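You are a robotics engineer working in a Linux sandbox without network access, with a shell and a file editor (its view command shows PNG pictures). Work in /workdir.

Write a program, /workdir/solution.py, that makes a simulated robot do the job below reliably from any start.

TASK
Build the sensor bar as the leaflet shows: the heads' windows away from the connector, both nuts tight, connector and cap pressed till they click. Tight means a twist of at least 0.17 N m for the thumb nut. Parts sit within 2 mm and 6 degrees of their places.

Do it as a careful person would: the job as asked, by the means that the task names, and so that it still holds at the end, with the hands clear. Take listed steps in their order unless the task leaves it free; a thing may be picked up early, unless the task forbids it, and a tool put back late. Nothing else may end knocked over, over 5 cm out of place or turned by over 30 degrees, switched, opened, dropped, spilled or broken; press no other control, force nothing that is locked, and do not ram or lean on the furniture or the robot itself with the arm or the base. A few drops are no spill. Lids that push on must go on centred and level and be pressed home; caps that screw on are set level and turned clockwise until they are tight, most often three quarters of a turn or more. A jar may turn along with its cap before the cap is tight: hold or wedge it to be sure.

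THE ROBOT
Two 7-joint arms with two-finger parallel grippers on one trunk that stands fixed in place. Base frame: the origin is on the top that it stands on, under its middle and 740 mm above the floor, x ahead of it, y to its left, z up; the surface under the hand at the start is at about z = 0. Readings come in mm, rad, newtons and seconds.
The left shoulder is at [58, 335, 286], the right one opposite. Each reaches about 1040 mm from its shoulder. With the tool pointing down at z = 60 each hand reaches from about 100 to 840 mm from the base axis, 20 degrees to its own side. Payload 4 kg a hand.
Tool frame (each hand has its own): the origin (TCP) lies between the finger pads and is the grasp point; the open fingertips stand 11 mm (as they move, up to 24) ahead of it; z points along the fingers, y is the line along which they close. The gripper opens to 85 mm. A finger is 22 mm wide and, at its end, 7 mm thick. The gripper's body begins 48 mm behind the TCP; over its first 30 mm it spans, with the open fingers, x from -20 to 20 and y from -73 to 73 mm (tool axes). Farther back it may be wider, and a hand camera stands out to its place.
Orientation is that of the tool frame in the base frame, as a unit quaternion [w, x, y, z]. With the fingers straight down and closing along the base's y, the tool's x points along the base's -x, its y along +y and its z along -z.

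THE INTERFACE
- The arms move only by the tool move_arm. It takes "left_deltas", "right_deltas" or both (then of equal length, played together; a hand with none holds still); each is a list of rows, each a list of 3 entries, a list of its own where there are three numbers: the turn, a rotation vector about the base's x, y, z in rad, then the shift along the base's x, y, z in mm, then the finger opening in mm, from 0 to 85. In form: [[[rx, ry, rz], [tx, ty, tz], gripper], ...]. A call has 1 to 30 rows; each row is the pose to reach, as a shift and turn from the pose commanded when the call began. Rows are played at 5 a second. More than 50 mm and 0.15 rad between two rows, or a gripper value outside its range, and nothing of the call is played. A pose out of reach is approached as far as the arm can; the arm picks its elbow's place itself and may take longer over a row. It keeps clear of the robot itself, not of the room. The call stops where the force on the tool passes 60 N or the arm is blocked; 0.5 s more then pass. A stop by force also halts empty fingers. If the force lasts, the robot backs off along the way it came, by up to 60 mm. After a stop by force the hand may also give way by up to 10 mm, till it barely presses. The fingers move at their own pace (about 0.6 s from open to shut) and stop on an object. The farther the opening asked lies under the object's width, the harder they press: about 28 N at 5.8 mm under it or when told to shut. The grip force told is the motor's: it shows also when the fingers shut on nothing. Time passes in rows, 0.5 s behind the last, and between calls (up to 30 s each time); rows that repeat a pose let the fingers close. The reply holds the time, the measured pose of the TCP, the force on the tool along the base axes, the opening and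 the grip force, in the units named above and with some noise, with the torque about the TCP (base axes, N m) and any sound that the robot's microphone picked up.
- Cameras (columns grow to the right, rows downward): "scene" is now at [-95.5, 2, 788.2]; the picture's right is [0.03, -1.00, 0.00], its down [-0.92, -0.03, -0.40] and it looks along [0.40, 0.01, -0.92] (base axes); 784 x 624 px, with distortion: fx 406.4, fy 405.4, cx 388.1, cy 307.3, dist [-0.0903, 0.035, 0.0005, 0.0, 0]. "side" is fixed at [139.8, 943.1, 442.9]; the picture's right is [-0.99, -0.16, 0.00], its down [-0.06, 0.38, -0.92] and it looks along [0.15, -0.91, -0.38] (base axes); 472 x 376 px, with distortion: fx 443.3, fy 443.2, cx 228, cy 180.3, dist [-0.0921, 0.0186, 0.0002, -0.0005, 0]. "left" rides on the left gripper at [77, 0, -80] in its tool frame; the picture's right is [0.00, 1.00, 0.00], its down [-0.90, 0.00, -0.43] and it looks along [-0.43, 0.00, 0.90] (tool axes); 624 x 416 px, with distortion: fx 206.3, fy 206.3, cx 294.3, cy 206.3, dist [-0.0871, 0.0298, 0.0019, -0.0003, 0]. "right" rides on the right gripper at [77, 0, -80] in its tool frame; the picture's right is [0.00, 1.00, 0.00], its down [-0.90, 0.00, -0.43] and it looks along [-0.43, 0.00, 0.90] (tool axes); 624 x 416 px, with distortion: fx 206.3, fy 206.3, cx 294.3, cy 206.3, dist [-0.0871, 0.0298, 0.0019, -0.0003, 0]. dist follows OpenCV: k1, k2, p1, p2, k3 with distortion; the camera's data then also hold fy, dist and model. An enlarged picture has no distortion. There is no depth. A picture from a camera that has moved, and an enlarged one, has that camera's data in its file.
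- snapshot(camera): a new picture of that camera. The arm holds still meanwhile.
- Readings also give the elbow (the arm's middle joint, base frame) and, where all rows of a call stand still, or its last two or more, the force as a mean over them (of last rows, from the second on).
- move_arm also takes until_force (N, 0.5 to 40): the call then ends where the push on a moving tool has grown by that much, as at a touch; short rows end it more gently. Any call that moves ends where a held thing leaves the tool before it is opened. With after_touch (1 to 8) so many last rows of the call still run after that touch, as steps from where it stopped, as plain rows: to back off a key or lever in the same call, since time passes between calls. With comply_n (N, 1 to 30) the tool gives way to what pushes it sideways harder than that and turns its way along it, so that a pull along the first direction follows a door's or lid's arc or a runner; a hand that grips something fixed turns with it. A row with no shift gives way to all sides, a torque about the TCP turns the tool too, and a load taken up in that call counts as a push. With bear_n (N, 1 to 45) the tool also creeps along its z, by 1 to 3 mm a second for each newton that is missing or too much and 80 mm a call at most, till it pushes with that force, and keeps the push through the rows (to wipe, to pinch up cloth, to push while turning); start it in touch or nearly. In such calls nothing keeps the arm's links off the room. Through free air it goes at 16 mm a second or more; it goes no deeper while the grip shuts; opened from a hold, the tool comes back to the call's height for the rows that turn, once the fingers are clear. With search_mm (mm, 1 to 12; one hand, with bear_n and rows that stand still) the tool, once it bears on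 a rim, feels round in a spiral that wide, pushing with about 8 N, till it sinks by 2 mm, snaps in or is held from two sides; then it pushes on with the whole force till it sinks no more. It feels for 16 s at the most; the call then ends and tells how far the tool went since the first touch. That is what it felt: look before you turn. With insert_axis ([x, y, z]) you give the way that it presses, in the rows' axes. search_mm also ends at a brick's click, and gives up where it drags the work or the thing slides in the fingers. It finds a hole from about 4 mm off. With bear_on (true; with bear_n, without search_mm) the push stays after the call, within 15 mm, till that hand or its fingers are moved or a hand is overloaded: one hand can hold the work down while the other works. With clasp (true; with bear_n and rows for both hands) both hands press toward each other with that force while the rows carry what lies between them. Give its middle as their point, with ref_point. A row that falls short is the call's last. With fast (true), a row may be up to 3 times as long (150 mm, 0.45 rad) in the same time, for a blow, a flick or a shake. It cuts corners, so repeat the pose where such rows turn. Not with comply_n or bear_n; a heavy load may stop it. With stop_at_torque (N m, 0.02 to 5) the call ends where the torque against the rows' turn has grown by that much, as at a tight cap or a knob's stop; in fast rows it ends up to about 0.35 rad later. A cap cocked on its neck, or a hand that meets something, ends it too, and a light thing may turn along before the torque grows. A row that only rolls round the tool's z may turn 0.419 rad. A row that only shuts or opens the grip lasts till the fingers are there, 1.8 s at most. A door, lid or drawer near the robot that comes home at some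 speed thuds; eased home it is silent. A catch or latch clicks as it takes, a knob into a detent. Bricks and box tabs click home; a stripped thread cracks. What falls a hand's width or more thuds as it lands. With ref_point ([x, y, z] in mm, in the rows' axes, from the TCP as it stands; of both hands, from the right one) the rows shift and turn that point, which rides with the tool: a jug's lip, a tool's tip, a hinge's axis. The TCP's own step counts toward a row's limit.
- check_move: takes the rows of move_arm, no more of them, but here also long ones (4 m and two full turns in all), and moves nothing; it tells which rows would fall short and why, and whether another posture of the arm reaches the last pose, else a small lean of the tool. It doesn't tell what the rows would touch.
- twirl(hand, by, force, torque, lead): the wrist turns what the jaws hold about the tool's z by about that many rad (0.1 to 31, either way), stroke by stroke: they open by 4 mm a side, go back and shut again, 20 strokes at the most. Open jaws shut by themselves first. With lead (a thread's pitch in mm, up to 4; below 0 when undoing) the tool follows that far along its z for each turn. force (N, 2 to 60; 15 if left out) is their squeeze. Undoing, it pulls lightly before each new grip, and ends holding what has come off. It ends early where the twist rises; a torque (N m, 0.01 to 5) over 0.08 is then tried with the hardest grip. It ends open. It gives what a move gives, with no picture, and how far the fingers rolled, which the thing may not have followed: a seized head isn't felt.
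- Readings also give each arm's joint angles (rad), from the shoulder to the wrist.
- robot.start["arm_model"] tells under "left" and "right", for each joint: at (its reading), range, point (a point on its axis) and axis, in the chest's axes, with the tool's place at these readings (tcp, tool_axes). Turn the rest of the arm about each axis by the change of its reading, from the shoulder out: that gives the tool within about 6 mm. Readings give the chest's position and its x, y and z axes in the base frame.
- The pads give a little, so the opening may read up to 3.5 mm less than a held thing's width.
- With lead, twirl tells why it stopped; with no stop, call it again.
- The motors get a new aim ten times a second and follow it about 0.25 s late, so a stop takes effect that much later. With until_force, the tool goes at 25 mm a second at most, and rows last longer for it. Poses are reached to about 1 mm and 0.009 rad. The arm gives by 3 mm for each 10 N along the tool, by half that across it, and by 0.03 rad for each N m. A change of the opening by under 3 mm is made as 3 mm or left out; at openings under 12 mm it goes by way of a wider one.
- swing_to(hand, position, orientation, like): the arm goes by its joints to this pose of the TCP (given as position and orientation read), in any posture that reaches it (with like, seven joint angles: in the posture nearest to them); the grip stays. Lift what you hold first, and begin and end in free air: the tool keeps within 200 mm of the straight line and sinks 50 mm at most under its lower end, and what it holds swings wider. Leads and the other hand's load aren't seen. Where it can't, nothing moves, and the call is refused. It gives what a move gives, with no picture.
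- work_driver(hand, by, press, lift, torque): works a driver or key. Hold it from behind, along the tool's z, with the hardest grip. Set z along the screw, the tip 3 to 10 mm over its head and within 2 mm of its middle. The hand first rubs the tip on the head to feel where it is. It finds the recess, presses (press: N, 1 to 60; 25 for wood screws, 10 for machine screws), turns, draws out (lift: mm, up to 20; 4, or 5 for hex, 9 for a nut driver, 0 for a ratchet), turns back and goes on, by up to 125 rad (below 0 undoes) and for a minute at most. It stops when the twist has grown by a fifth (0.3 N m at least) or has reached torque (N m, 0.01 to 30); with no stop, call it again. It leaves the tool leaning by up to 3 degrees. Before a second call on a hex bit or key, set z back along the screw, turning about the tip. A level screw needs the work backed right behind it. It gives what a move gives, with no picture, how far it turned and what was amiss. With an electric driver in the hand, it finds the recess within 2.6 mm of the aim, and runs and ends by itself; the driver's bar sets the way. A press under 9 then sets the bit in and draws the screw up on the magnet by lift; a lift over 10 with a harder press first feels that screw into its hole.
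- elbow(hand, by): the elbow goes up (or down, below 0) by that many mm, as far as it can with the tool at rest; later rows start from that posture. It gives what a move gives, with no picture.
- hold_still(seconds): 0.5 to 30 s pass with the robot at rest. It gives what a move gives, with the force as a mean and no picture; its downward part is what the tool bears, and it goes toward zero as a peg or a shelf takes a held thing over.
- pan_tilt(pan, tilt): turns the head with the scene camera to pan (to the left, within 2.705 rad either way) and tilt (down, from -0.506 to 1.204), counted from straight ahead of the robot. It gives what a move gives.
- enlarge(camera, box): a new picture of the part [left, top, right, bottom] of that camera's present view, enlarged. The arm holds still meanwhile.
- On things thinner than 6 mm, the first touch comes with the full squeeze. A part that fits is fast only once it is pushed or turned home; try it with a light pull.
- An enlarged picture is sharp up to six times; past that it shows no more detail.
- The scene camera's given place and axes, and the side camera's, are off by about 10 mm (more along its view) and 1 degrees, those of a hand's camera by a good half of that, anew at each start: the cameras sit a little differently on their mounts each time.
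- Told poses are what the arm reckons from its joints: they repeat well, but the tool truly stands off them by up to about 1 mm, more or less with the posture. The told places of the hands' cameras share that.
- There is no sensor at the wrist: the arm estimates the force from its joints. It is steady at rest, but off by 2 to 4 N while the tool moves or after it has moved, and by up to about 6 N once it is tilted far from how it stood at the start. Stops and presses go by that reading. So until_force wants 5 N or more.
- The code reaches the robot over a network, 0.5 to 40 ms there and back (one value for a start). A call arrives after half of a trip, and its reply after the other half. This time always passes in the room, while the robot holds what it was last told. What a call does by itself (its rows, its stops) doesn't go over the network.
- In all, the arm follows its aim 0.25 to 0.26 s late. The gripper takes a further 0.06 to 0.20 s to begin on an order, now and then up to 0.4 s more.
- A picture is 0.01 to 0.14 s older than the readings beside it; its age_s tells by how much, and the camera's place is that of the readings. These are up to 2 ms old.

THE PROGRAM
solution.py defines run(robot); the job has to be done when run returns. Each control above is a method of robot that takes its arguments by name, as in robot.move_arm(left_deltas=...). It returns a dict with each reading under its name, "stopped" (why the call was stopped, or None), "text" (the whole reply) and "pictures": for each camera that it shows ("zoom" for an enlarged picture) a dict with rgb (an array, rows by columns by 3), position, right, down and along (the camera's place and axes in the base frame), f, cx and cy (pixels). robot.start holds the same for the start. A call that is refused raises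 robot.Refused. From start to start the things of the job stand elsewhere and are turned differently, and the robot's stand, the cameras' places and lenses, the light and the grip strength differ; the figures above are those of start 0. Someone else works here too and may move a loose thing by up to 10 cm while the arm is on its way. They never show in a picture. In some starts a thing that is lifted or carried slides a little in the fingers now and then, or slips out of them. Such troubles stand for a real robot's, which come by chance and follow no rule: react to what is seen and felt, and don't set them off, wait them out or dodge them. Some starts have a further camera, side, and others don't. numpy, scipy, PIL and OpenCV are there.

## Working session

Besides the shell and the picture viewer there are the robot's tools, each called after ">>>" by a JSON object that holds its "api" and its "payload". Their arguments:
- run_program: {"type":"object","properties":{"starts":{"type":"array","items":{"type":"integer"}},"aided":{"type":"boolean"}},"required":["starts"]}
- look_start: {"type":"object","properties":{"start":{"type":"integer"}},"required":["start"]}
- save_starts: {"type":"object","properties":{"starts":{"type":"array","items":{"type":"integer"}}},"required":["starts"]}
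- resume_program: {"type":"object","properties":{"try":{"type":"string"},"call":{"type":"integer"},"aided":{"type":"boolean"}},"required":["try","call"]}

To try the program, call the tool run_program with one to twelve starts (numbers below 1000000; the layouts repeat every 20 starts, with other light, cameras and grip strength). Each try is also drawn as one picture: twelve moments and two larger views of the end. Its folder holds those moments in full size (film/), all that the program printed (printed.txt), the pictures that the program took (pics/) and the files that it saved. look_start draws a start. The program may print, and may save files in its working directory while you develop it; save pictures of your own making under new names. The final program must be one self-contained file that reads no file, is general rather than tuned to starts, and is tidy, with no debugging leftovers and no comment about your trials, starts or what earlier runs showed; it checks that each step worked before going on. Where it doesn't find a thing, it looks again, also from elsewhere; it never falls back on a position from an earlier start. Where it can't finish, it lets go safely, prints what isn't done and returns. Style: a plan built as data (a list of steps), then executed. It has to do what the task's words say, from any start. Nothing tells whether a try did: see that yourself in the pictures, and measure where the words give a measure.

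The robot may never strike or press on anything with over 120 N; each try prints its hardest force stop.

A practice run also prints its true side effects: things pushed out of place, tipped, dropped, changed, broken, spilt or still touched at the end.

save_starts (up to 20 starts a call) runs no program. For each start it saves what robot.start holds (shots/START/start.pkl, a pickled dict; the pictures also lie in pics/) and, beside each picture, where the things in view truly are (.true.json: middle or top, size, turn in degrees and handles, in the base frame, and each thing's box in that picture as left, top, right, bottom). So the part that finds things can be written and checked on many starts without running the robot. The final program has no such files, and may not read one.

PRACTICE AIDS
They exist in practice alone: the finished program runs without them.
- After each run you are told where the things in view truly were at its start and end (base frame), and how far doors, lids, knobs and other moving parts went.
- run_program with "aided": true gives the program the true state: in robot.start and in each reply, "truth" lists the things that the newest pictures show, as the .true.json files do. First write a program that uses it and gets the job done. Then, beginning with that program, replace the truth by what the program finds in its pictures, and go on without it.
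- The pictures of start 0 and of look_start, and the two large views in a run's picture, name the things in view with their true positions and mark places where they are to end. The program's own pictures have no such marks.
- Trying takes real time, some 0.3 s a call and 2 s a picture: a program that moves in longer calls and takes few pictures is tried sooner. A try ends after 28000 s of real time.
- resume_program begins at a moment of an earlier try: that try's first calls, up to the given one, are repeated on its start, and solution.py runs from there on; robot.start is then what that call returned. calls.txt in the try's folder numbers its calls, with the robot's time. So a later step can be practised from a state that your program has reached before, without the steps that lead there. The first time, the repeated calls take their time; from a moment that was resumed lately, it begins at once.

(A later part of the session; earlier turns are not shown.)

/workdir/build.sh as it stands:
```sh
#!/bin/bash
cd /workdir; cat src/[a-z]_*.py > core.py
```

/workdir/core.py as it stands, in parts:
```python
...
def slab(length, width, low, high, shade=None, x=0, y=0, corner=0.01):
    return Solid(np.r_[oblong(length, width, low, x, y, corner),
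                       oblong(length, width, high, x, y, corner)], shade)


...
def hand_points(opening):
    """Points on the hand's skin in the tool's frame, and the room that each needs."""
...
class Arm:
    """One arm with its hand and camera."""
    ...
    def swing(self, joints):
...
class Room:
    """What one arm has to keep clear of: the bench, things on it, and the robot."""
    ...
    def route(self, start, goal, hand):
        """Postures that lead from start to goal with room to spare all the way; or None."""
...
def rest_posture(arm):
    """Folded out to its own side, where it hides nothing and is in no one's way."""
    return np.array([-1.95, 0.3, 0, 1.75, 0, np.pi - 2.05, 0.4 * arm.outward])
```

```bash
cd /workdir && cat src/c_vision.py src/d_arm.py
```

```text
# ---------------------------------------------------------------- vision

class View:
    """An undistorted picture with its camera's pose, and bodies that block the sight."""

    def __init__(self, picture, mount_error, blinds=()):
        axes = np.stack([picture[name] for name in ("right", "down", "along")], 1)
        self.told = frame(picture["position"], Rotation.from_matrix(axes).as_matrix())
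        self.pose = self.told @ mount_error
        self.f, self.middle = picture["f"], np.array([picture["cx"], picture["cy"]])
        self.rgb = picture["rgb"].astype(np.float32)
        self.blinds = list(blinds)

    def project(self, points):
        local = (points - self.pose[:3, 3]) @ self.pose[:3, :3]
        return self.middle + self.f * local[..., :2] / np.maximum(local[..., 2:], 1)

    def shows(self, points, border=3):
        pixels = self.project(points)
        size = np.array(self.rgb.shape[1::-1])
        seen = ((pixels > border) & (pixels < size - 1 - border)).all(-1)
        for solid in self.blinds:
            seen &= ~solid.hides(self.pose[:3, 3], points, 1.0)
        return seen

    def scale(self, points):
        """Pixels per mm at these points."""
        return self.f / np.maximum((points - self.pose[:3, 3]) @ self.pose[:3, 2], 1)

    def sample(self, pixels, blur=0):
        image = cv2.GaussianBlur(self.rgb, (0, 0), blur) if blur > 0.4 else self.rgb
        return cv2.remap(image, pixels.astype(np.float32), None, cv2.INTER_LINEAR,
                         borderMode=cv2.BORDER_REPLICATE)

    def flat(self, plane, half, grain):
        """The picture laid on a plane: colours, their places, and where they are valid."""
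        a, b = np.meshgrid(*(np.arange(-int(h / grain), int(h / grain) + 1) * grain for h in half))
        points = carry(plane, np.stack([a, b, 0 * a], -1))
        pixels = self.project(points)
        size = np.array(self.rgb.shape[1::-1])
        valid = ((pixels > 1) & (pixels < size - 2)).all(-1)
        return self.sample(pixels, 0.4 * grain * self.scale(plane[:3, 3])), points, valid


def edges(shape, pose, eye, spacing):
    """Points on the lines that an eye sees of a shape, their tangents and shades.

    Seen from the eye, a line has its inside to the left of its tangent.
    """
    eye = carry(inv(pose), eye)
    lines = list(shape.marks)
    for solid in shape.solids:
        if solid.shade is not None:
            rays = solid.points - eye
            back = -unit(rays.mean(0))
            across = unit(np.cross(back, np.eye(3)[np.argmin(abs(back))]))
            flat = rays @ np.c_[across, np.cross(back, across)] / -(rays @ back)[:, None]
            lines.append((solid.points[ConvexHull(flat).vertices], solid.shade))
    found = []
    for line, shade in lines:
        sides = np.roll(line, -1, 0) - line
        ends = np.cumsum(norm(sides, axis=1))
        count = max(8, int(ends[-1] / spacing))
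        along = (np.arange(count) + 0.5) * ends[-1] / count
        side = np.searchsorted(ends, along)
        tangents = unit(sides[side])
        points = line[side] + sides[side] - tangents * (ends[side] - along)[:, None]
        found.append(np.c_[points, tangents, np.tile(shade, (count, 1))])
    found = np.concatenate(found)
    for solid in shape.solids:
        found = found[~solid.hides(eye, found[:, :3], -0.15)]
    return carry(pose, found[:, :3]), found[:, 3:6] @ pose[:3, :3].T, found[:, 6:]


def spacing_for(shape, count):
    return 3 * np.ptp(shape.points, axis=0).max() / count


def measure(shape, pose, view, reach):
    """Looks for a shape's edges within `reach` of where the pose puts them.

    Gives the edge points, how a shift of each moves its edge, the edges' offsets
    (mm) and how clear they are (0 to 1).
    """
    points, tangents, shades = edges(shape, pose, view.pose[:3, 3], spacing_for(shape, 220))
    seen = view.shows(points)
    points, tangents, shades = points[seen], tangents[seen], shades[seen]
    if len(points) == 0:
        return points, points, np.zeros(0), np.zeros(0)
    pixels, scale = view.project(points), view.scale(points)
    along = unit(view.project(points + 0.1 * tangents) - pixels)
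    outward = np.c_[-along[:, 1], along[:, 0]]
    pitch = np.maximum(reach * scale, 3) / 12
    steps = np.arange(-16, 17)
    comb = pixels[:, None] + outward[:, None] * (pitch[:, None] * steps)[..., None]
    profile = np.mean([view.sample(comb + along[:, None] * side) for side in (-1.5, 0, 1.5)], 0)
    width = max(1.0, 0.9 / np.median(pitch))
    fall = -2.5 * width * gaussian_filter1d(profile, width, axis=1, order=1, mode="nearest")
    contrast = np.where(shades.any(1)[:, None], (fall * shades[:, None]).sum(2), norm(fall, axis=2))
    left, mid, right = contrast[:, :-2], contrast[:, 1:-1], contrast[:, 2:]
    merit = np.where((mid >= left) & (mid > right), mid, 0) * np.exp(-(steps[1:-1] / 11) ** 2)
    best = np.arange(len(points)), merit.argmax(1)
    left, mid, right = left[best], mid[best], right[best]
    place = steps[1:-1][best[1]] + 0.5 * (right - left) / np.maximum(2 * mid - left - right, 1e-6)
    clear = np.where(merit[best] > 0, mid ** 2 / (mid ** 2 + 12 ** 2), 0)
    slant = ((pixels - view.middle) * outward).sum(1) / view.f
    pull = np.c_[outward, -slant] @ view.pose[:3, :3].T
    return points, pull, np.where(clear > 0, place * pitch / scale, 0), clear


@dataclass
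class Fit:
    pose: np.ndarray
    score: float            # the share of the visible edges that the pictures bear out
    count: int              # how many edge points were in sight


def fit(shape, guess, views, slack, reach=3.0, axes=np.eye(3)):
    """The pose near `guess` that lays a shape's edges on those in the pictures.

    slack: how unsure the guess is, in three shifts and three turns about `axes`.
    """
    basis = np.kron(np.eye(2), axes) * np.asarray(slack, float)
    state = np.zeros(6)
    grain = min(1 / view.scale(guess[:3, 3]) for view in views)
    least = max(0.4, 2 * grain)
    for span in np.geomspace(max(reach, least), least, 6):
        pose = nudge(guess, basis @ state)
        points, pull, offset, clear = map(np.concatenate, zip(
            *(measure(shape, pose, view, span) for view in views)))
        if len(points) < 12:
            return Fit(guess, 0.0, len(points))
        slope = np.c_[pull, np.cross(points - pose[:3, 3], pull)] @ basis
        trust = 30 * len(views) / len(points) / max(0.06, 0.3 * grain) ** 2
        step = np.zeros(6)
        for _ in range(5):
            miss = offset - slope @ step
            weight = trust * clear / (1 + (miss / (0.35 * span)) ** 2) ** 2
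            step = np.linalg.solve(slope.T * weight @ slope + np.eye(6),
                                   slope.T * weight @ offset - state)
        state += step
    score = np.mean(clear * (abs(offset - slope @ step) < max(0.35, grain)))
    return Fit(nudge(guess, basis @ state), float(score), len(points))


def match(shape, poses, view, plane, half, grain, keep=1):
    """Slides a shape, in each of these poses, over a plane by up to `half` either way.

    Gives the best places as (score, pose).
    """
    eye = carry(inv(plane), view.pose[:3, 3])
    spacing = max(spacing_for(shape, 60), grain)

    def cast(points):
        rays = carry(inv(plane), points) - eye
        return (eye - rays * eye[2] / rays[:, 2:])[:, :2] / grain

    stencils = []
    for pose in poses:
        points, tangents, shades = edges(shape, pose, view.pose[:3, 3], spacing)
        along = unit(cast(points + 0.1 * tangents) - cast(points)) @ (1, 1j)
        stencils.append((np.round(cast(points)).astype(int), along * 1j, shades))
    rim = max(abs(places).max() for places, _, _ in stencils) + 1
    steps = (np.array(half) / grain).astype(int)
    image, _, valid = view.flat(plane, (steps + rim + 0.5) * grain, grain)
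    image = cv2.GaussianBlur(image, (0, 0), 0.8)
    rise = (cv2.Sobel(image, -1, 1, 0) + 1j * cv2.Sobel(image, -1, 0, 1)) * valid[..., None] / 3
    fields = {}

    def field_of(shade):
        key = tuple(shade)
        if key not in fields:
            if shade.any():
                slope = rise @ shade.astype(np.float32)
                fields[key] = slope / np.sqrt(abs(slope) ** 2 + 10 ** 2)
            else:
                fields[key] = (rise ** 2).sum(2) / ((abs(rise) ** 2).sum(2) + 10 ** 2)
        return fields[key]

    wide, high = 2 * steps + 1
    scores = np.zeros((len(poses), high, wide), np.float32)
    for score, (places, inward, shades) in zip(scores, stencils):
        for (a, b), way, shade in zip(places + rim, inward.astype(np.complex64), shades):
            way = way if shade.any() else way * way
            score += (field_of(shade)[b:b + high, a:a + wide] * way.conjugate()).real
        score /= len(places)
    best = scores.max(0)
    rows, columns = np.nonzero(best == maximum_filter(best, size=int(10 / grain) | 1))
    found = []
    for index in np.argsort(-best[rows, columns])[:keep]:
        b, a = rows[index], columns[index]
        slide = plane[:3, :2] @ ((a, b) - steps) * grain
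        found.append((float(best[b, a]), frame(slide) @ poses[scores[:, b, a].argmax()]))
    return found


# ---------------------------------------------------------------- arms

DOWN = turn(y=np.pi)
LOOK = 25.5 * DEG
CAMERA = frame((77, 0, -80), [[0, -np.cos(LOOK), -np.sin(LOOK)], [1, 0, 0],
                              [0, -np.sin(LOOK), np.cos(LOOK)]])
WRIST = 309.5           # from the wrist's bend to the TCP
FINGER = 11             # half a finger's width
OPEN = 85


def fingertip(opening):
    """How far the fingertips stand ahead of the TCP at this opening."""
    return 0.97 * np.sqrt(57.15 ** 2 - (opening / 2 - 4.9) ** 2) - 30.95


def hand_solids(opening):
    """Fingers, links and palm in the tool's frame."""
    tip, gap = fingertip(opening), opening / 2
    solids = [slab(76, 86, -150, -58)]
    for side in (-1, 1):
        finger = [(FINGER, gap, tip), (FINGER, gap + 7, tip), (FINGER, gap + 14, tip - 9),
                  (FINGER, gap + 14, tip - 40), (FINGER, gap, tip - 40)]
        links = [(14, gap, tip - 38), (14, gap + 32, tip - 41), (20, 73, -62), (20, 4, -75),
                 (20, gap, tip - 50)]
        solids += [Solid([(x * half, side * y, z) for half, y, z in corners for x in (-1, 1)])
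                   for corners in (finger, links)]
    return solids


def hand_points(opening):
    """Points on the hand's skin in the tool's frame, and the room that each needs."""
    tip, gap = fingertip(opening), opening / 2
    fingers = [(x, side * (gap + y), tip - back) for side in (-1, 1) for x in np.linspace(-11, 11, 5)
               for y, back in ((0, 0), (3.5, 0), (7, 0), (0, 9), (13, 9), (0, 22), (13, 22), (13, 36))]
    links = [(x, side * y, z) for side in (-1, 1) for x in (-15, 0, 15)
             for y, z in ((gap + 16, tip - 40), (gap + 31, tip - 43), (72, -60))]
    body = [circle(45, z, corners=10) for z in (-75, -120, -170, -220)]
    boxes = [oblong(34, 30, z, 86)[::2] for z in (-75, -112)] + [
        oblong(26, 40, z, -50)[::2] for z in (-72, -120)] + [oblong(30, 90, -155, 58)[::2]]
    rest = np.concatenate([links] + body + boxes)
    return np.r_[fingers, rest], np.r_[np.full(len(fingers), 0.6), np.full(len(rest), 5.0)]


class Arm:
    """One arm with its hand and camera."""

    def __init__(self, robot, side):
        self.robot, self.side = robot, side
        self.outward = 1 if side == "left" else -1
        model = robot.start["arm_model"][side]
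        chest = frame(robot.start["chest position"], np.transpose(robot.start["chest axes"]))
        self.zero = np.array(model["at"])
        self.limits = np.array(model["range"]) + (0.1, -0.1)
        self.limits[3] = 0.3, model["range"][3][1] - 0.05
        self.pivots = carry(chest, model["point"])
        self.hinges = unit(np.array(model["axis"]) @ chest[:3, :3].T)
        self.end = chest @ frame(model["tcp"], np.transpose(model["tool_axes"]))
        self.foot = self.pivots[0] * (1, 1, 0)
        self.mount_error = np.eye(4)
        self.bias = np.zeros(3)     # from the told TCP to where the camera's data put it
        self.order = OPEN           # the opening that was last asked for
        self.read(robot.start)
        self.aim = self.pose        # the pose that was last asked for

    # kinematics

    def chain(self, joints):
        """The joints' places and axes, and the tool's pose, at these angles."""
        axes, place = np.eye(3), np.zeros(3)
        pivots, hinges = np.empty((7, 3)), np.empty((7, 3))
        for i, angle in enumerate(joints - self.zero):
            pivots[i], hinges[i] = axes @ self.pivots[i] + place, axes @ self.hinges[i]
            axes = axes @ rotation(self.hinges[i] * angle)
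            place = pivots[i] - axes @ self.pivots[i]
        return pivots, hinges, frame(place, axes) @ self.end

    def solve(self, pose, seed):
        """Joint angles near the seed, with its elbow roll, that reach a pose; or None."""
        joints, free = np.array(seed, float), [0, 1, 3, 4, 5, 6]
        for _ in range(25):
            pivots, hinges, tool = self.chain(joints)
            miss = between(tool, pose) * (1, 1, 1, 300, 300, 300)
            if norm(miss) < 0.2:
                inside = (joints > self.limits[:, 0]) & (joints < self.limits[:, 1])
                return joints if inside.all() and abs(joints[5]) > 0.2 else None
            slope = np.c_[np.cross(hinges, tool[:3, 3] - pivots), 300 * hinges][free]
            step = np.linalg.solve(slope @ slope.T + 25 * np.eye(6), slope @ miss)
            joints[free] += step / max(1, 1.5 * abs(step[:5]).max())
            joints = (joints + np.pi) % (2 * np.pi) - np.pi
        return None

    def postures(self, pose):
        """Elbow-up joint angles that reach a pose."""
        reach = carry(pose, (0, 0, -WRIST)) - self.foot - (0, 0, 286)
        if not 238 < norm(reach) < 728:
            return
        bend = np.arccos((reach @ reach - 421 ** 2 - 314 ** 2) / (2 * 421 * 314))
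        lean = np.arccos(reach[2] / norm(reach)) - np.arcsin(314 * np.sin(bend) / norm(reach))
        swing = -self.outward * np.arctan2(reach[1], reach[0])
        for roll in (0, -0.5, 0.5, -1, 1):
            joints = self.solve(pose, [swing + roll / 2, lean, roll, bend, 0, 1, 0])
            if joints is not None:
                yield joints

    def links(self, joints):
        """Balls along the arm from the shoulder to the wrist, as x, y, z, radius."""
        pivots, _, tool = self.chain(joints)
        corners = [pivots[1], pivots[3], pivots[5], carry(tool, (0, 0, -200))]
        line = np.concatenate([np.linspace(a, b, n, endpoint=False)
                               for a, b, n in zip(corners, corners[1:], (8, 7, 3))])
        return np.c_[line, np.r_[75, 68, np.full(5, 58), 62, 65, np.full(6, 52), 58, 50, 48]], tool

    # motion

    def read(self, reply):
        w, x, y, z = reply[self.side + "_orientation"]
        self.pose = frame(self.bias + reply[self.side + "_position"],
                          Rotation.from_quat([x, y, z, w]).as_matrix())
        self.joints = np.array(reply[self.side + "_joint angles"])
        self.opening = reply[self.side + "_opening"]
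        self.squeeze = reply[self.side + "_grasp_force"]
        self.force = np.array(reply[self.side + "_force"])
        self.stopped, self.text = reply["stopped"], reply["text"]

    def play(self, steps, **how):
        """Plays steps from the aim; tells whether they ran to their end."""
        rows = [[list(step[3:]), list(step[:3]), float(self.order)] for step in steps]
        self.read(self.robot.move_arm(**{self.side + "_deltas": rows}, **how))
        last = steps[-1]
        if self.stopped and "row's line" in self.stopped and norm(last[:3]) > 0:
            last = last * (between(self.aim, self.pose)[:3] @ last[:3]) / (last[:3] @ last[:3])
        self.aim = nudge(self.aim, last)
        miss = between(self.aim, self.pose)
        if norm(miss[:3]) > 3 or norm(miss[3:]) > 0.03:
            self.aim = self.pose
        elif not how:
            self.aim = nudge(self.aim, 0.3 * miss)
        return not self.stopped

    def slide(self, pose, pace=30, **how):
        """Moves straight to a pose, `pace` mm a row; tells whether it got there."""
        step = between(self.aim, pose)
        count = int(np.clip(np.ceil(norm(step[:3]) / pace), 1, 28))
        count = max(count, int(np.ceil(norm(step[3:]) / 0.12)))
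        steps = [step * (i + 1) / count for i in range(count)]
        return self.play(steps + [step], **how) and apart(self.pose, pose) < 4

    def go(self, pose, pace=30, **how):
        if not self.slide(pose, pace, **how):
            raise Trouble(f"the {self.side} hand stopped short: {self.stopped}")

    def grip(self, opening):
        self.order = opening
        self.play([np.zeros(6)] * 2)

    def swing(self, joints):
        pose = self.chain(joints)[2]
        x, y, z, w = Rotation.from_matrix(pose[:3, :3]).as_quat()
        try:
            self.read(self.robot.swing_to(hand=self.side, position=list(pose[:3, 3]),
                                          orientation=[w, x, y, z], like=list(joints)))
        except self.robot.Refused as why:
            raise Trouble(f"the {self.side} arm can't swing there: {why}") from None
        self.aim = self.pose
        if self.stopped:
            raise Trouble(f"the {self.side} arm was stopped: {self.stopped}")

    # pictures

    def look(self, points=None, blinds=()):
        """An enlarged picture of these points, or of all that the camera sees."""
        box = box_around(self.robot.start["pictures"][self.side],
                         self.pose @ CAMERA @ self.mount_error, points)
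        view = View(self.robot.enlarge(camera=self.side, box=box)["pictures"]["zoom"],
                    self.mount_error)
        view.tool = view.told @ inv(CAMERA)
        change = 0.5 * (view.tool[:3, 3] - self.pose[:3, 3])
        self.bias = self.bias + change
        self.pose, self.aim = frame(change) @ self.pose, frame(change) @ self.aim
        view.blinds = [solid.moved(view.tool) for solid in hand_solids(self.opening) + list(blinds)]
        return view


def box_around(lens, camera, points):
    """The part of a camera's plain picture that shows these points."""
    size = np.array(lens["rgb"].shape[1::-1])
    if points is None:
        return [0, 0, int(size[0]), int(size[1])]
    local = carry(inv(camera), points)
    flat = np.clip(local[:, :2] / np.maximum(local[:, 2:], 1), -1.7, 1.7)
    square = np.minimum((flat ** 2).sum(1, keepdims=True), 3.5)
    k1, k2 = lens.get("dist", (0, 0))[:2]
    pixels = flat * (1 + k1 * square + k2 * square ** 2) * lens["f"] + (lens["cx"], lens["cy"])
    low = np.clip(pixels.min(0) - 4, 0, size - 40)
    high = np.clip(pixels.max(0) + 4, low + 10, size)
    grow = np.maximum(size / 7 - (high - low), 0) / 2
    return [int(edge) for edge in np.r_[np.maximum(low - grow, 0), np.minimum(high + grow, size)]]
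```

```bash
cd /workdir && cat src/e_room.py t1.py dev.py geo.py sheet.py dump.py; cat solution.py
```

```text
# ---------------------------------------------------------------- room to move

def balls(start, end, radius):
    count = int(norm(np.subtract(end, start)) / 30) + 2
    return np.c_[np.linspace(start, end, count), np.full(count, radius)]


MAST = np.r_[balls((0, 0, 0), (0, 0, 140), 46), balls((10, 0, 130), (50, 0, 130), 32),
             balls((0, 0, 150), (-200, 0, 760), 40), balls((-110, 0, 810), (-110, 0, 830), 110)]
PARTITION = 740         # nothing of the robot goes farther ahead than this


class Room:
    """What one arm has to keep clear of: the bench, things on it, and the robot."""

    def __init__(self, arm, other, solids):
        self.arm, self.solids = arm, solids
        self.bounds = np.array([[s.points.min(0), s.points.max(0)] for s in solids]).reshape(-1, 2, 3)
        links, tool = other.links(other.joints)
        hand = balls(tool[:3, 3], carry(tool, (0, 0, -200)), 95)
        self.others = np.r_[MAST, balls(other.foot, other.foot + (0, 0, 240), 50), links, hand]
        self.column = balls(arm.foot, arm.foot + (0, 0, 240), 50)

    def gap(self, points, room):
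        """How much the tightest of these points has to spare."""
        spare = np.minimum(points[:, 2], PARTITION - points[:, 0])
        near = ((self.bounds[:, 0] < points.max(0) + 15) & (self.bounds[:, 1] > points.min(0) - 15))
        for index in np.nonzero(near.all(1))[0]:
            spare = np.minimum(spare, self.solids[index].distance(points))
        return (spare - room).min()

    def spare(self, joints, hand, air=0):
        """The room to spare in a posture; `air` is kept on top between hand and things."""
        links, tool = self.arm.links(joints)
        points = carry(tool, hand[0])
        dots = np.c_[points[::2], np.zeros(len(points[::2]))]

        def apart_from(mine, theirs):
            return (norm(mine[:, None, :3] - theirs[:, :3], axis=2) - mine[:, 3:] - theirs[:, 3]).min()

        robot = min(apart_from(np.r_[links[2:], dots], self.others),
                    apart_from(np.r_[links[13:], dots], np.r_[self.column, links[:4]]))
        return min(robot - 8, self.gap(points, hand[1] + air), self.gap(links[:, :3], links[:, 3] + 15))

    def route(self, start, goal, hand):
        """Postures that lead from start to goal with room to spare all the way; or None."""
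        floor = min(0, self.spare(start, hand, 12) - 1, self.spare(goal, hand, 12) - 1)
        detours = sorted(itertools.product((0, -0.15, -0.3, -0.5, -0.8), (0, -0.25, 0.25, -0.5, 0.5, -0.9)),
                         key=norm)
        for lean, bend in detours:
            aside = np.array([0, lean, 0, bend, 0, -lean - bend, 0])
            stops = [start + (goal - start) * share + aside for share in (0.15, 0.85)]
            stops = [np.clip(stop, *self.arm.limits.T) for stop in stops] if aside.any() else []
            stops = [start] + stops + [goal]
            if all(self.spare(joints, hand, 12) > floor for a, b in zip(stops, stops[1:])
                   for joints in np.linspace(a, b, int(norm(b - a) / 0.07) + 2)[1:]):
                return [hop for a, b in zip(stops, stops[1:]) for hop in self.hops(a, b)]
        return None

    def hops(self, start, goal):
        """Splits a way in joint space into hops that each run nearly straight."""
        middle = (start + goal) / 2
        a, m, b = (self.arm.chain(joints)[2][:3, 3] for joints in (start, middle, goal))
        if norm(m - (a + b) / 2) < 90 and m[2] > min(a[2], b[2]) - 25:
            return [goal]
        return self.hops(start, middle) + self.hops(middle, goal)


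def rest_posture(arm):
    """Folded out to its own side, where it hides nothing and is in no one's way."""
    return np.array([-1.95, 0.3, 0, 1.75, 0, np.pi - 2.05, 0.4 * arm.outward])

from core import *
import pickle,time
np.set_printoptions(precision=2,suppress=True,linewidth=150)
class R: pass
for s in range(20):
    r=R(); r.start=pickle.load(open(f'shots/{s}/start.pkl','rb'))
    A=[Arm(r,'left'),Arm(r,'right')]
    wall=[slab(300,1500,0,270,x=720)]
    for a,o in(A,A[::-1]):
        t=time.time(); room=Room(a,o,wall); h=hand_points(85)
        rt=room.route(a.joints,rest_posture(a),h)
        print(s,a.side,'%.0f'%room.spare(a.joints,h),None if rt is None else [a.chain(q)[2][:3,3].round() for q in rt],'%.2f'%(time.time()-t))
        if rt: a.joints=rt[-1]
t=time.time()
for y in(-90,0,90,180): print(y,[q for q in a.postures(shift(315,50,100)@turn(z=y*DEG)@DOWN)])
print(time.time()-t)
import numpy as np, pickle, time, cv2
from scipy.spatial.transform import Rotation as Rot
def quatR(q): return Rot.from_quat([q[1],q[2],q[3],q[0]]).as_matrix()
DOWN=np.diag([-1.,1,-1])
def Rz(a): return Rot.from_rotvec([0,0,a]).as_matrix()
def down(yaw,tilt=0): return Rz(np.radians(yaw))@DOWN@Rot.from_rotvec([0,np.radians(tilt),0]).as_matrix()
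class D:
    def __init__(s,robot):
        s.r=robot; s.st=dict(robot.start); s.g={'left':85,'right':85}; s.log=[]
    def upd(s,r):
        s.st.update(r); return r
    def pose(s,h): return np.array(s.st[h+'_position']),quatR(s.st[h+'_orientation'])
    def move(s,h,p=None,R=None,g=None,step=45,**kw):
        p0,R0=s.pose(h)
        p=p0 if p is None else np.array(p,float); R=R0 if R is None else R
        if g is not None: s.g[h]=g
        rv=Rot.from_matrix(R@R0.T).as_rotvec(); d=p-p0
        n=int(max(1,np.ceil(np.linalg.norm(d)/step),np.ceil(np.linalg.norm(rv)/0.14)))
        m=min(n,30)
        rows=[[list(rv*(i+1)/n),list(d*(i+1)/n),s.g[h]] for i in range(m)]
        t=time.time()
        r=s.upd(s.r.move_arm(**{h+'_deltas':rows},**kw))
        print('move',h,p.round(1),'->',s.st[h+'_position'],'ang err',np.round(np.degrees(Rot.from_matrix(R@s.pose(h)[1].T).as_rotvec()),2),r['stopped'],'F',s.st[h+'_force'],'op',s.st[h+'_opening'],'q',s.st[h+'_joint angles'],'pics',list(r.get('pictures',{})),'%.1fs'%(time.time()-t))
        if m<n and not r['stopped']: return s.move(h,p,R,None,step,**kw)
        return r
    def zoom(s,h,box,tag=''):
        t=time.time()
        r=s.r.enlarge(camera=h,box=box); z=r['pictures']['zoom']
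        s.log.append(dict(tag=tag,cam=h,pic=z,pose=s.pose(h) if h in s.g else None,truth=r.get('truth')))
        print('zoom',tag,z['rgb'].shape,z['f'],z['cx'],z['cy'],'%.1fs'%(time.time()-t))
        return z
    def save(s,name): pickle.dump(s.log,open(name,'wb'))
def project(pic,P):
    d=np.atleast_2d(P)-pic['position']; z=d@pic['along']
    return np.stack([pic['cx']+pic['f']*(d@pic['right'])/z,pic['cy']+pic.get('fy',pic['f'])*(d@pic['down'])/z],-1)
def look(d,h,P,tag='',pad=8):
    p,R=d.pose(h)
    cam=dict(position=p+R@[77,0,-80],right=R@[0,1,0],down=R@[-.903,0,-.429],along=R@[-.429,0,.903],f=206.3,cx=294.3,cy=206.3)
    uv=project(cam,np.array(P,float)); n=(uv-[294.3,206.3])/206.3; r2=(n**2).sum(1,keepdims=True)
    uv=n*(1-.0871*r2+.0298*r2*r2)*206.3+[294.3,206.3]
    lo=np.clip(uv.min(0)-pad,0,[600,400]); hi=np.clip(uv.max(0)+pad,20,[624,416])
    return d.zoom(h,[int(lo[0]),int(lo[1]),int(hi[0]),int(hi[1])],tag)
def cube(c,rx,ry=None,z0=0,z1=20):
    ry=rx if ry is None else ry
    return [[c[0]+a*rx,c[1]+b*ry,z] for a in(-1,1) for b in(-1,1) for z in(z0,z1)]
def truth(d,name): return [t for t in d.st['truth'] if t['name']==name]
import numpy as np, cv2, pickle
from scipy.spatial.transform import Rotation as Rot
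from scipy.optimize import least_squares
def camR(p): 
    R=np.stack([p['right'],p['down'],p['along']],1); u,_,v=np.linalg.svd(R); return u@v
class Cam:
    def __init__(s,pic,e=np.zeros(6)):
        R=camR(pic); s.p=pic['position']+R@e[:3]; s.R=R@Rot.from_rotvec(e[3:]).as_matrix(); s.f=pic['f']; s.c=np.array([pic['cx'],pic['cy']]); s.rgb=pic['rgb']
    def proj(s,P):
        q=(np.asarray(P,float)-s.p)@s.R; return s.c+s.f*q[...,:2]/q[...,2:]
    def hit(s,uv,z):
        uv=np.asarray(uv,float); d=np.concatenate([(uv-s.c)/s.f,np.ones(uv.shape[:-1]+(1,))],-1)@s.R.T
        return s.p+d*((z-s.p[2])/d[...,2])[...,None]
    def ortho(s,c,z,hu,hv,res,yaw=0):
        a=np.arange(-hu,hu+1e-6,res); b=np.arange(-hv,hv+1e-6,res); A,B=np.meshgrid(a,-b)
        P=np.stack([c[0]+A*np.cos(yaw)-B*np.sin(yaw),c[1]+A*np.sin(yaw)+B*np.cos(yaw),A*0+z],-1)
        uv=s.proj(P).astype(np.float32)
        return cv2.remap(s.rgb,uv[...,0],uv[...,1],cv2.INTER_CUBIC),P
def grid(im,hu,hv,res,step=5):
    im=np.ascontiguousarray(im[...,::-1])
    for a in np.arange(-(hu//step)*step,hu,step):
        x=int(round((a+hu)/res)); cv2.line(im,(x,0),(x,6),(0,255,255),1); 
        if a%(2*step)==0: cv2.putText(im,'%g'%a,(x-8,18),0,.35,(0,255,255),1)
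        for b in np.arange(-(hv//step)*step,hv,step):
            y=int(round((hv-b)/res)); cv2.drawMarker(im,(x,y),(0,255,255),cv2.MARKER_CROSS,3)
    for b in np.arange(-(hv//step)*step,hv,step):
        y=int(round((hv-b)/res)); cv2.putText(im,'%g'%b,(2,y+4),0,.35,(0,255,255),1)
    return im
def dot(cam,P,r=7):
    im,G=cam.ortho(P,P[2],r,r,0.1); uv=cam.proj(G)
    if uv.min()<0 or uv[...,0].max()>623 or uv[...,1].max()>413: return None
    g=im.astype(float).mean(-1); lo=np.percentile(g,1); hi=np.median(g)
    m=(g<lo+0.4*(hi-lo)).astype(np.uint8); n,lab,st,ce=cv2.connectedComponentsWithStats(m)
    best=None
    for i in range(1,n):
        a=st[i,4]*0.01
        if 6<a<25 and abs(st[i,2]-st[i,3])<10 and st[i,4]>0.68*st[i,2]*st[i,3]: best=i
    if best is None: return None
    return cam.proj(G[lab==best].mean(0)),st[best,4]*0.01
import sys, cv2, numpy as np
def sheet(files, out, cols=3, w=None, crop=None):
    ims=[cv2.imread(f) if isinstance(f,str) else f for f in files]
    if crop: ims=[i[crop[1]:crop[3],crop[0]:crop[2]] for i in ims]
    if w: ims=[cv2.resize(i,(w,int(i.shape[0]*w/i.shape[1])),interpolation=cv2.INTER_AREA if w<i.shape[1] else cv2.INTER_CUBIC) for i in ims]
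    H=max(i.shape[0] for i in ims); W=max(i.shape[1] for i in ims)
    rows=(len(ims)+cols-1)//cols
    S=np.zeros((rows*H,cols*W,3),np.uint8)
    for k,i in enumerate(ims):
        i=i.copy()
        if isinstance(files[k],str): cv2.putText(i,'/'.join(files[k].split('/')[-3:]),(3,12),0,0.4,(0,255,255),1)
        S[k//cols*H:k//cols*H+i.shape[0],k%cols*W:k%cols*W+i.shape[1]]=i
    cv2.imwrite(out,S)
if __name__=='__main__':
    sheet(sys.argv[4:],sys.argv[1],int(sys.argv[2]),int(sys.argv[3]) or None)
import json,glob,pickle,numpy as np
for s in range(20):
    T={}
    for f in glob.glob(f'shots/{s}/pics/*.true.json'):
        for t in json.load(open(f))['things']:
            T[(t['name'],tuple(t['centre']))]=t
    st=pickle.load(open(f'shots/{s}/start.pkl','rb'))
    print('==',s,list(st['pictures']),st['head pan, tilt'],'L',st['left_position'],st['left_orientation'],st['left_joint angles'],'\n   R',st['right_position'],st['right_orientation'],st['right_joint angles'], 'chest',st['chest position'], st['pictures']['scene']['position'], st['pictures']['scene']['f'], st['pictures']['left']['f'],st['pictures']['right']['f'],st['pictures']['left']['rgb'].shape)
    print('   ','; '.join(f"{t['name']} {[int(c) for c in t['centre']]} {t['yaw']:.0f}/{t['tilt']}" for k,t in sorted(T.items())))
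import sys; sys.path.insert(0,'/workdir')
from dev import *
def run(robot):
    d=D(robot)
    for pan,tilt in ((1.3,.6),(-1.3,.6),(0,.6),(2.5,.6),(-2.5,.6)):
        robot.pan_tilt(pan=pan,tilt=tilt); robot.snapshot(camera='scene')
    robot.pan_tilt(pan=0,tilt=1.1)
    d.move('right',[380,-100,200],down(0,0))
    d.move('right',[380,-100,200],down(0,-45)); robot.snapshot(camera='right')
    d.move('right',[380,-100,200],down(0,0))
    d.move('right',[380,-100,200],down(0,45)); robot.snapshot(camera='right')
```

View /workdir/start0/pics/000_scene.png

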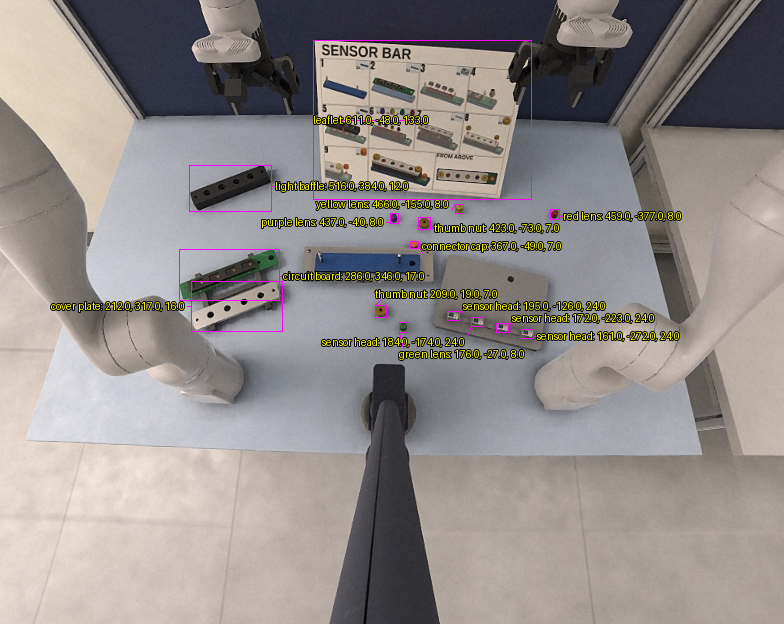

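```bash
cd /workdir && python3 dump.py | grep -v "^   R" | cut -c1-900 | grep -v "^==" | head -24; ls shots/0/pics; python3 -c "
import json;print(json.load(open('shots/0/pics/000_scene.true.json')))" | cut -c1-2500
```

```text
    circuit board [286, 346, 17] -65/0; connector cap [367, -49, 7] 179/0; cover plate [212, 317, 16] -65/0; green lens [176, -27, 8] 98/0; leaflet [611, -48, 133] -94/0; light baffle [516, 384, 12] -63/0; purple lens [437, -4, 8] -10/0; red lens [459, -377, 8] -130/0; round connector [110, -402, 10] 4/90; sensor head [161, -272, 24] -103/0; sensor head [172, -223, 24] -103/0; sensor head [184, -174, 24] -103/0; sensor head [195, -126, 24] -103/0; thumb nut [209, 19, 7] -9/0; thumb nut [423, -73, 7] 135/0; yellow lens [466, -155, 8] 59/0
    circuit board [317, 358, 17] -110/0; connector cap [447, -240, 7] -8/0; cover plate [243, 389, 16] -110/0; green lens [169, -77, 8] 89/0; leaflet [598, -63, 133] -98/0; light baffle [507, 415, 12] -166/0; purple lens [328, -436, 8] -130/0; red lens [397, -53, 8] -117/0; round connector [415, -1, 10] -125/90; sensor head [158, -318, 24] -98/0; sensor head [165, -269, 24] -98/0; sensor head [173, -219, 24] -98/0; sensor head [180, -170, 24] -98/0; thumb nut [213, 92, 7] -139/0; thumb nut [435, 57, 7] 10/0; yellow lens [469, -350, 8] -18/0
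    circuit board [348, 443, 17] -86/0; connector cap [187, -352, 7] -73/0; cover plate [267, 443, 16] -86/0; green lens [386, 78, 8] 66/0; leaflet [623, 97, 133] -90/0; light baffle [465, 495, 12] 63/0; purple lens [448, -137, 8] -39/0; red lens [468, -248, 8] -103/0; round connector [152, 109, 10] 20/90; sensor head [210, -122, 24] -88/0; sensor head [212, -172, 24] -88/0; sensor head [214, -222, 24] -88/0; sensor head [216, -272, 24] -88/0; thumb nut [230, 80, 7] -129/0; thumb nut [399, -381, 7] 6/0; yellow lens [193, -33, 8] 11/0
    bar base [315, 50, 34] -90/0; circuit board [263, 313, 17] -75/0; connector cap [333, -420, 7] -116/0; cover plate [185, 297, 16] -75/0; green lens [197, -379, 8] 132/0; light baffle [416, 296, 12] 38/0; purple lens [160, -253, 8] 156/0; red lens [452, -12, 8] 60/0; round connector [383, 67, 10] -33/90; sensor head [283, -316, 24] -92/0; sensor head [285, -266, 24] -92/0; sensor head [286, -216, 24] -92/0; sensor head [288, -166, 24] -92/0; thumb nut [210, 76, 7] -56/0; thumb nut [480, -286, 7] 131/0; yellow lens [397, -70, 8] 36/0
    bar base [315, 250, 34] -90/0; circuit board [214, 480, 17] -102/0; connector cap [161, -147, 7] -162/0; cover plate [137, 502, 16] -102/0; green lens [239, -224, 8] -74/0; light baffle [470, 552, 12] -148/0; purple lens [383, -230, 8] -142/0; red lens [474, -15, 8] -35/0; round connector [462, 179, 10] -147/90; sensor head [245, -93, 24] -93/0; sensor head [247, -43, 24] -93/0; sensor head [249, 7, 24] -93/0; sensor head [251, 57, 24] -93/0; thumb nut [192, 258, 7] -125/0; thumb nut [368, 208, 7] -58/0; yellow lens [462, 31, 8] 115/0
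    circuit board [331, 335, 17] -77/0; connector cap [492, -324, 7] 99/0; cover plate [252, 321, 16] -77/0; green lens [368, 13, 8] 35/0; leaflet [629, -38, 133] -94/0; light baffle [497, 318, 12] -78/0; purple lens [167, -148, 8] 83/0; red lens [162, -184, 8] 61/0; round connector [468, -287, 10] 115/90; sensor head [267, -229, 24] -87/0; sensor head [270, -279, 24] -87/0; sensor head [273, -329, 24] -87/0; sensor head [276, -379, 24] -87/0; thumb nut [446, -146, 7] -86/0; thumb nut [459, -202, 7] 155/0; yellow lens [302, -483, 8] 157/0
    bar base [315, 50, 34] -90/0; circuit board [353, 322, 17] -84/0; connector cap [361, -419, 7] 121/0; cover plate [273, 318, 16] -84/0; green lens [258, -31, 8] 119/0; light baffle [161, 200, 12] 77/0; purple lens [164, -207, 8] -166/0; red lens [451, -16, 8] -169/0; round connector [393, -36, 10] -55/90; sensor head [254, -202, 24] -87/0; sensor head [257, -252, 24] -87/0; sensor head [260, -302, 24] -87/0; sensor head [263, -352, 24] -87/0; thumb nut [157, -71, 7] -71/0; thumb nut [240, -78, 7] -145/0; yellow lens [438, -164, 8] -127/0
    circuit board [241, 78, 17] -64/0; connector cap [466, -573, 7] 90/0; cover plate [167, 48, 16] -64/0; green lens [420, -203, 8] 100/0; light baffle [434, 130, 12] -41/0; plate rest [203, 65, 6] -64/0; purple lens [232, -726, 8] 21/0; red lens [176, -424, 8] -127/0; round connector [523, -533, 10] -70/90; sensor head [246, -591, 24] -90/0; sensor head [247, -541, 24] -90/0; sensor head [247, -491, 24] -90/0; sensor head [247, -441, 24] -90/0; thumb nut [161, -309, 7] -115/0; thumb nut [170, -477, 7] -135/0; yellow lens [438, -455, 8] -112/0
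    bar base [315, -50, 34] -90/0; circuit board [294, 276, 17] -110/0; connector cap [442, -356, 7] 75/0; cover plate [220, 309, 16] -110/0; green lens [462, -136, 8] 31/0; light baffle [463, 169, 12] 154/0; purple lens [389, -182, 8] -67/0; red lens [222, -232, 8] -137/0; round connector [188, -147, 10] 167/90; sensor head [250, -314, 24] -88/0; sensor head [252, -364, 24] -88/0; sensor head [254, -414, 24] -88/0; sensor head [256, -464, 24] -88/0; thumb nut [167, -47, 7] 38/0; thumb nut [436, -476, 7] 84/0; yellow lens [185, -471, 8] 24/0
    circuit board [314, 490, 17] -83/0; connector cap [449, -106, 7] -23/0; cover plate [234, 485, 16] -83/0; green lens [228, 116, 8] 135/0; light baffle [515, 490, 12] 23/0; purple lens [174, 68, 8] 65/0; red lens [460, -32, 8] -179/0; round connector [491, -177, 10] 153/90; sensor head [137, -78, 24] -66/0; sensor head [157, -123, 24] -66/0; sensor head [177, -169, 24] -66/0; sensor head [197, -215, 24] -66/0; small parts rack [222, -122, 10] -66/0; thumb nut [431, 32, 7] -176/0; thumb nut [440, 94, 7] -49/0; yellow lens [207, 57, 8] 173/0
    circuit board [358, 359, 17] -63/0; connector cap [171, -184, 7] -93/0; cover plate [284, 327, 16] -63/0; green lens [449, -328, 8] 150/0; leaflet [626, 52, 133] -84/0; light baffle [553, 392, 12] 94/0; purple lens [431, -64, 8] 162/0; red lens [319, -429, 8] 54/0; round connector [365, -73, 10] -94/90; sensor head [259, -187, 24] -89/0; sensor head [260, -237, 24] -89/0; sensor head [261, -287, 24] -89/0; sensor head [262, -337, 24] -89/0; thumb nut [203, -117, 7] 53/0; thumb nut [207, -41, 7] 89/0; yellow lens [446, -190, 8] -46/0
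    circuit board [222, 496, 17] -94/0; connector cap [277, -219, 7] 102/0; cover plate [143, 507, 16] -94/0; green lens [183, -191, 8] -177/0; light baffle [380, 595, 12] -15/0; purple lens [190, 203, 8] 28/0; red lens [173, 102, 8] -103/0; round connector [392, 161, 10] -6/90; sensor head [239, 42, 24] -84/0; sensor head [245, -8, 24] -84/0; sensor head [250, -58, 24] -84/0; sensor head [255, -107, 24] -84/0; small parts rack [307, -27, 10] -84/0; thumb nut [222, 142, 7] -36/0; thumb nut [260, 275, 7] -148/0; yellow lens [416, -199, 8] 2/0
    circuit board [285, 425, 17] -75/0; connector cap [456, -99, 7] 172/0; cover plate [206, 409, 16] -75/0; green lens [195, -258, 8] -4/0; leaflet [613, 165, 133] -91/0; light baffle [463, 507, 12] 131/0; purple lens [370, 157, 8] 42/0; red lens [192, 57, 8] -62/0; round connector [578, -139, 10] -31/90; sensor head [249, -200, 24] -93/0; sensor head [251, -150, 24] -93/0; sensor head [254, -101, 24] -93/0; sensor head [257, -51, 24] -93/0; thumb nut [257, 102, 7] 153/0; thumb nut [432, -324, 7] -142/0; yellow lens [158, -39, 8] 129/0
    circuit board [259, 274, 17] -58/0; connector cap [271, -531, 7] 40/0; cover plate [189, 236, 16] -58/0; green lens [168, -248, 8] 83/0; light baffle [462, 255, 12] 85/0; purple lens [191, -487, 8] -70/0; red lens [483, -421, 8] 78/0; round connector [489, -541, 10] -179/90; sensor head [270, -423, 24] -103/0; sensor head [281, -375, 24] -103/0; sensor head [292, -326, 24] -103/0; sensor head [303, -277, 24] -103/0; small parts rack [345, -364, 10] -103/0; thumb nut [420, 32, 7] 40/0; thumb nut [448, -188, 7] -116/0; yellow lens [353, -518, 8] -76/0
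    bar base [315, -50, 34] -90/0; circuit board [209, 182, 17] -81/0; connector cap [433, -486, 7] 172/0; cover plate [130, 173, 16] -81/0; green lens [417, 35, 8] 39/0; light baffle [390, 253, 12] 56/0; purple lens [448, -445, 8] -167/0; red lens [207, -220, 8] 178/0; round connector [466, -345, 10] -67/90; sensor head [269, -257, 24] -90/0; sensor head [270, -407, 24] -90/0; sensor head [270, -357, 24] -90/0; sensor head [270, -307, 24] -90/0; thumb nut [195, -22, 7] -109/0; thumb nut [403, -99, 7] -9/0; yellow lens [176, -486, 8] 169/0
    circuit board [252, 395, 17] -102/0; connector cap [441, -42, 7] 175/0; cover plate [174, 417, 16] -102/0; green lens [369, 34, 8] 80/90; leaflet [630, 153, 133] -96/0; light baffle [473, 485, 12] -174/0; purple lens [228, 117, 8] 123/0; red lens [160, -24, 8] -161/0; round connector [265, -353, 10] 124/90; sensor head [215, -102, 24] -83/0; sensor head [221, -152, 24] -83/0; sensor head [227, -201, 24] -83/0; sensor head [232, -251, 24] -83/0; thumb nut [252, 24, 7] -22/0; thumb nut [372, -330, 7] 124/0; yellow lens [452, -275, 8] -112/0
    circuit board [203, 98, 17] -120/0; connector cap [161, -542, 7] 92/0; cover plate [137, 143, 16] -120/0; green lens [387, -85, 8] -33/0; leaflet [551, -120, 133] -102/0; light baffle [485, 222, 12] -101/0; purple lens [164, -466, 8] 117/0; red lens [238, -228, 8] -143/0; round connector [469, -373, 10] 2/90; sensor head [265, -550, 24] -92/0; sensor head [266, -500, 24] -92/0; sensor head [268, -450, 24] -92/0; sensor head [270, -400, 24] -92/0; thumb nut [262, -158, 7] 29/0; thumb nut [457, -537, 7] 10/0; yellow lens [205, -588, 8] -133/0
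    circuit board [279, 330, 17] -92/0; connector cap [390, -82, 7] 1/0; cover plate [200, 337, 16] -92/0; green lens [380, 83, 8] -177/0; leaflet [597, -1, 133] -96/0; light baffle [534, 328, 12] -90/0; purple lens [479, -303, 8] -130/0; red lens [451, -362, 8] -35/0; round connector [220, -89, 10] -92/90; sensor head [244, -328, 24] -99/0; sensor head [252, -278, 24] -99/0; sensor head [260, -229, 24] -99/0; sensor head [268, -180, 24] -99/0; thumb nut [306, -425, 7] 47/0; thumb nut [395, 136, 7] 117/0; yellow lens [174, -380, 8] -84/0
    circuit board [247, 262, 17] -108/0; connector cap [482, -350, 7] -21/0; cover plate [173, 292, 16] -108/0; green lens [175, 61, 8] 71/0; leaflet [586, -61, 133] -91/0; light baffle [577, 267, 12] 54/0; purple lens [408, -52, 8] -122/0; red lens [459, -274, 8] -4/0; round connector [89, -95, 10] 9/90; sensor head [272, -371, 24] -93/0; sensor head [274, -321, 24] -93/0; sensor head [276, -271, 24] -93/0; sensor head [278, -221, 24] -93/0; thumb nut [241, -90, 7] 168/0; thumb nut [279, -485, 7] -124/0; yellow lens [460, -401, 8] 53/0
    bar base [315, 50, 34] -90/0; circuit board [341, 328, 17] -77/0; connector cap [229, -87, 7] 84/0; cover plate [262, 316, 16] -77/0; green lens [261, 5, 8] -144/0; light baffle [483, 440, 12] 69/0; purple lens [218, 44, 8] 105/0; red lens [224, -427, 8] 134/0; round connector [341, -457, 10] -76/90; sensor head [170, -321, 24] -103/0; sensor head [181, -272, 24] -103/0; sensor head [192, -223, 24] -103/0; sensor head [203, -174, 24] -103/0; thumb nut [265, -427, 7] -96/0; thumb nut [461, -147, 7] -121/0; yellow lens [467, -195, 8] -117/0
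000_left.json
000_left.png
000_left.true.json
000_right.json
000_right.png
000_right.true.json
000_scene.json
000_scene.png
000_scene.true.json
000_side.json
000_side.png
000_side.true.json
{'time_s': 0.0, 'things': [{'name': 'circuit board', 'centre': [286.0, 346.0, 17.0], 'size': [214.0, 40.0, 10.0], 'yaw': -65.0, 'tilt': 0, 'foot_top_z': [12.0, 22.0], 'box': [179, 249, 279, 300]}, {'name': 'light baffle', 'centre': [516.0, 384.0, 12.0], 'size': [184.0, 40.0, 24.0], 'yaw': -63.0, 'tilt': 0, 'foot_top_z': [0.0, 24.0], 'box': [189, 165, 271, 211]}, {'name': 'cover plate', 'centre': [212.0, 317.0, 16.0], 'size': [184.0, 40.0, 8.0], 'yaw': -65.0, 'tilt': 0, 'foot_top_z': [12.0, 20.0], 'box': [191, 281, 282, 331]}, {'name': 'sensor head', 'centre': [195.0, -126.0, 24.0], 'size': [21.0, 13.0, 10.0], 'yaw': -103.0, 'tilt': 0, 'foot_top_z': [19.0, 29.0], 'box': [447, 311, 459, 320]}, {'name': 'red lens', 'centre': [459.0, -377.0, 8.0], 'size': [16.0, 16.0, 16.0], 'yaw': -130.0, 'tilt': 0, 'foot_top_z': [0.0, 16.0], 'box': [550, 209, 559, 219]}, {'name': 'sensor head', 'centre': [184.0, -174.0, 24.0], 'size': [21.0, 13.0, 10.0], 'yaw': -103.0, 'tilt': 0, 'foot_top_z': [19.0, 29.0], 'box': [471, 317, 483, 326]}, {'name': 'green lens', 'centre': [176.0, -27.0, 8.0], 'size': [16.0, 16.0, 16.0], 'yaw': 98.0, 'tilt': 0, 'foot_top_z': [0.0, 16.0], 'box': [399, 322, 407, 332]}, {'name': 'sensor head', 'centre': [172.0, -223.0, 24.0], 'size': [21.0, 13.0, 10.0], 'yaw': -103.0, 'tilt': 0, 'foot_top_z': [19.0, 29.0], 'box': [496, 323, 508, 332]}, {'name': 'yellow lens', 'centre': [466.0, -155.0, 8.0], 'size': [16.0, 16.0, 16.0], 'yaw': 59.0, 'tilt': 0, 'foot_top_z': [0.0, 16.0], 'box': [455, 204, 463, 213]}, {'name': 'sensor head', 'centre': [161.0, -272.0, 24.0], 'size': [21.0, 13.0, 10.0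], 'yaw': -103.0, 'tilt': 0, 'foot_top_z': [19.0, 29.0], 'box': [521, 329, 533, 338]}, {'name': 'purple lens', 'centre': [437.0, -4.0, 8.0], 'size': [16.0, 16.0, 16.0], 'yaw': -10.0, 'tilt': 0, 'foot_top_z': [0.0, 16.0], 'box': [390, 213, 398, 223]}, {'name': 'thumb nut', 'centre': [209.0, 19.0, 7.0], 'size': [24.0, 24.0, 14.0], 'yaw': -9.0, 'tilt': 0, 'foot_top_z': [0.0, 14.0], 'box': [375, 305, 386, 317]}, {'name': 'thumb nut', 'centre': [423.0, -73.0, 7.0], 'size': [24.0, 24.0, 14.0], 'yaw': 135.0, 'tilt': 0, 'foot_top_z': [0.0, 14.0], 'box': [418, 217, 430, 229]}, {'name': 'round connector', 'centre': [110.0, -402.0, 10.0], 'size': [19.0, 19.0, 28.0], 'yaw': 4.0, 'tilt': 90, 'foot_top_z': [0.0, 19.0]}, {'name': 'connector cap', 'centre': [367.0, -49.0, 7.0], 'size': [17.0, 17.0, 14.0], 'yaw': 179.0, 'tilt': 0, 'foot_top_z': [0.0, 14.0], 'box': [410, 241, 418, 248]}, {'na
```

```bash
cd /workdir && ./build.sh && cat > solution.py <<'EOF'
import sys; sys.path.insert(0,'/workdir')
from core import *
import pickle,time
def run(robot):
    A=[Arm(robot,'left'),Arm(robot,'right')]
    wall=[slab(300,1500,0,270,x=720)]
    for a,o in(A,A[::-1]):
        t=time.time()
        rt=Room(a,o,wall).route(a.joints,rest_posture(a),hand_points(85))
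        for q in rt: a.swing(q)
        print(a.side,len(rt),(a.joints-q).round(2),'%.1f'%(time.time()-t))
    r=robot.pan_tilt(pan=0,tilt=1.16)
    log=[]
    p=robot.snapshot(camera='scene'); print([k for k in p], {k:v for k,v in p['pictures']['scene'].items() if k!='rgb'})
    log.append(p)
    for b in (80,250):
        for a in (0,190,380,569):
            log.append(robot.enlarge(camera='scene',box=[a,b,a+215,b+180]))
    print({k:v for k,v in log[-1]['pictures']['zoom'].items() if k!='rgb'})
    pickle.dump(log,open('log.pkl','wb'))
EOF
```

```text
(no output)
```

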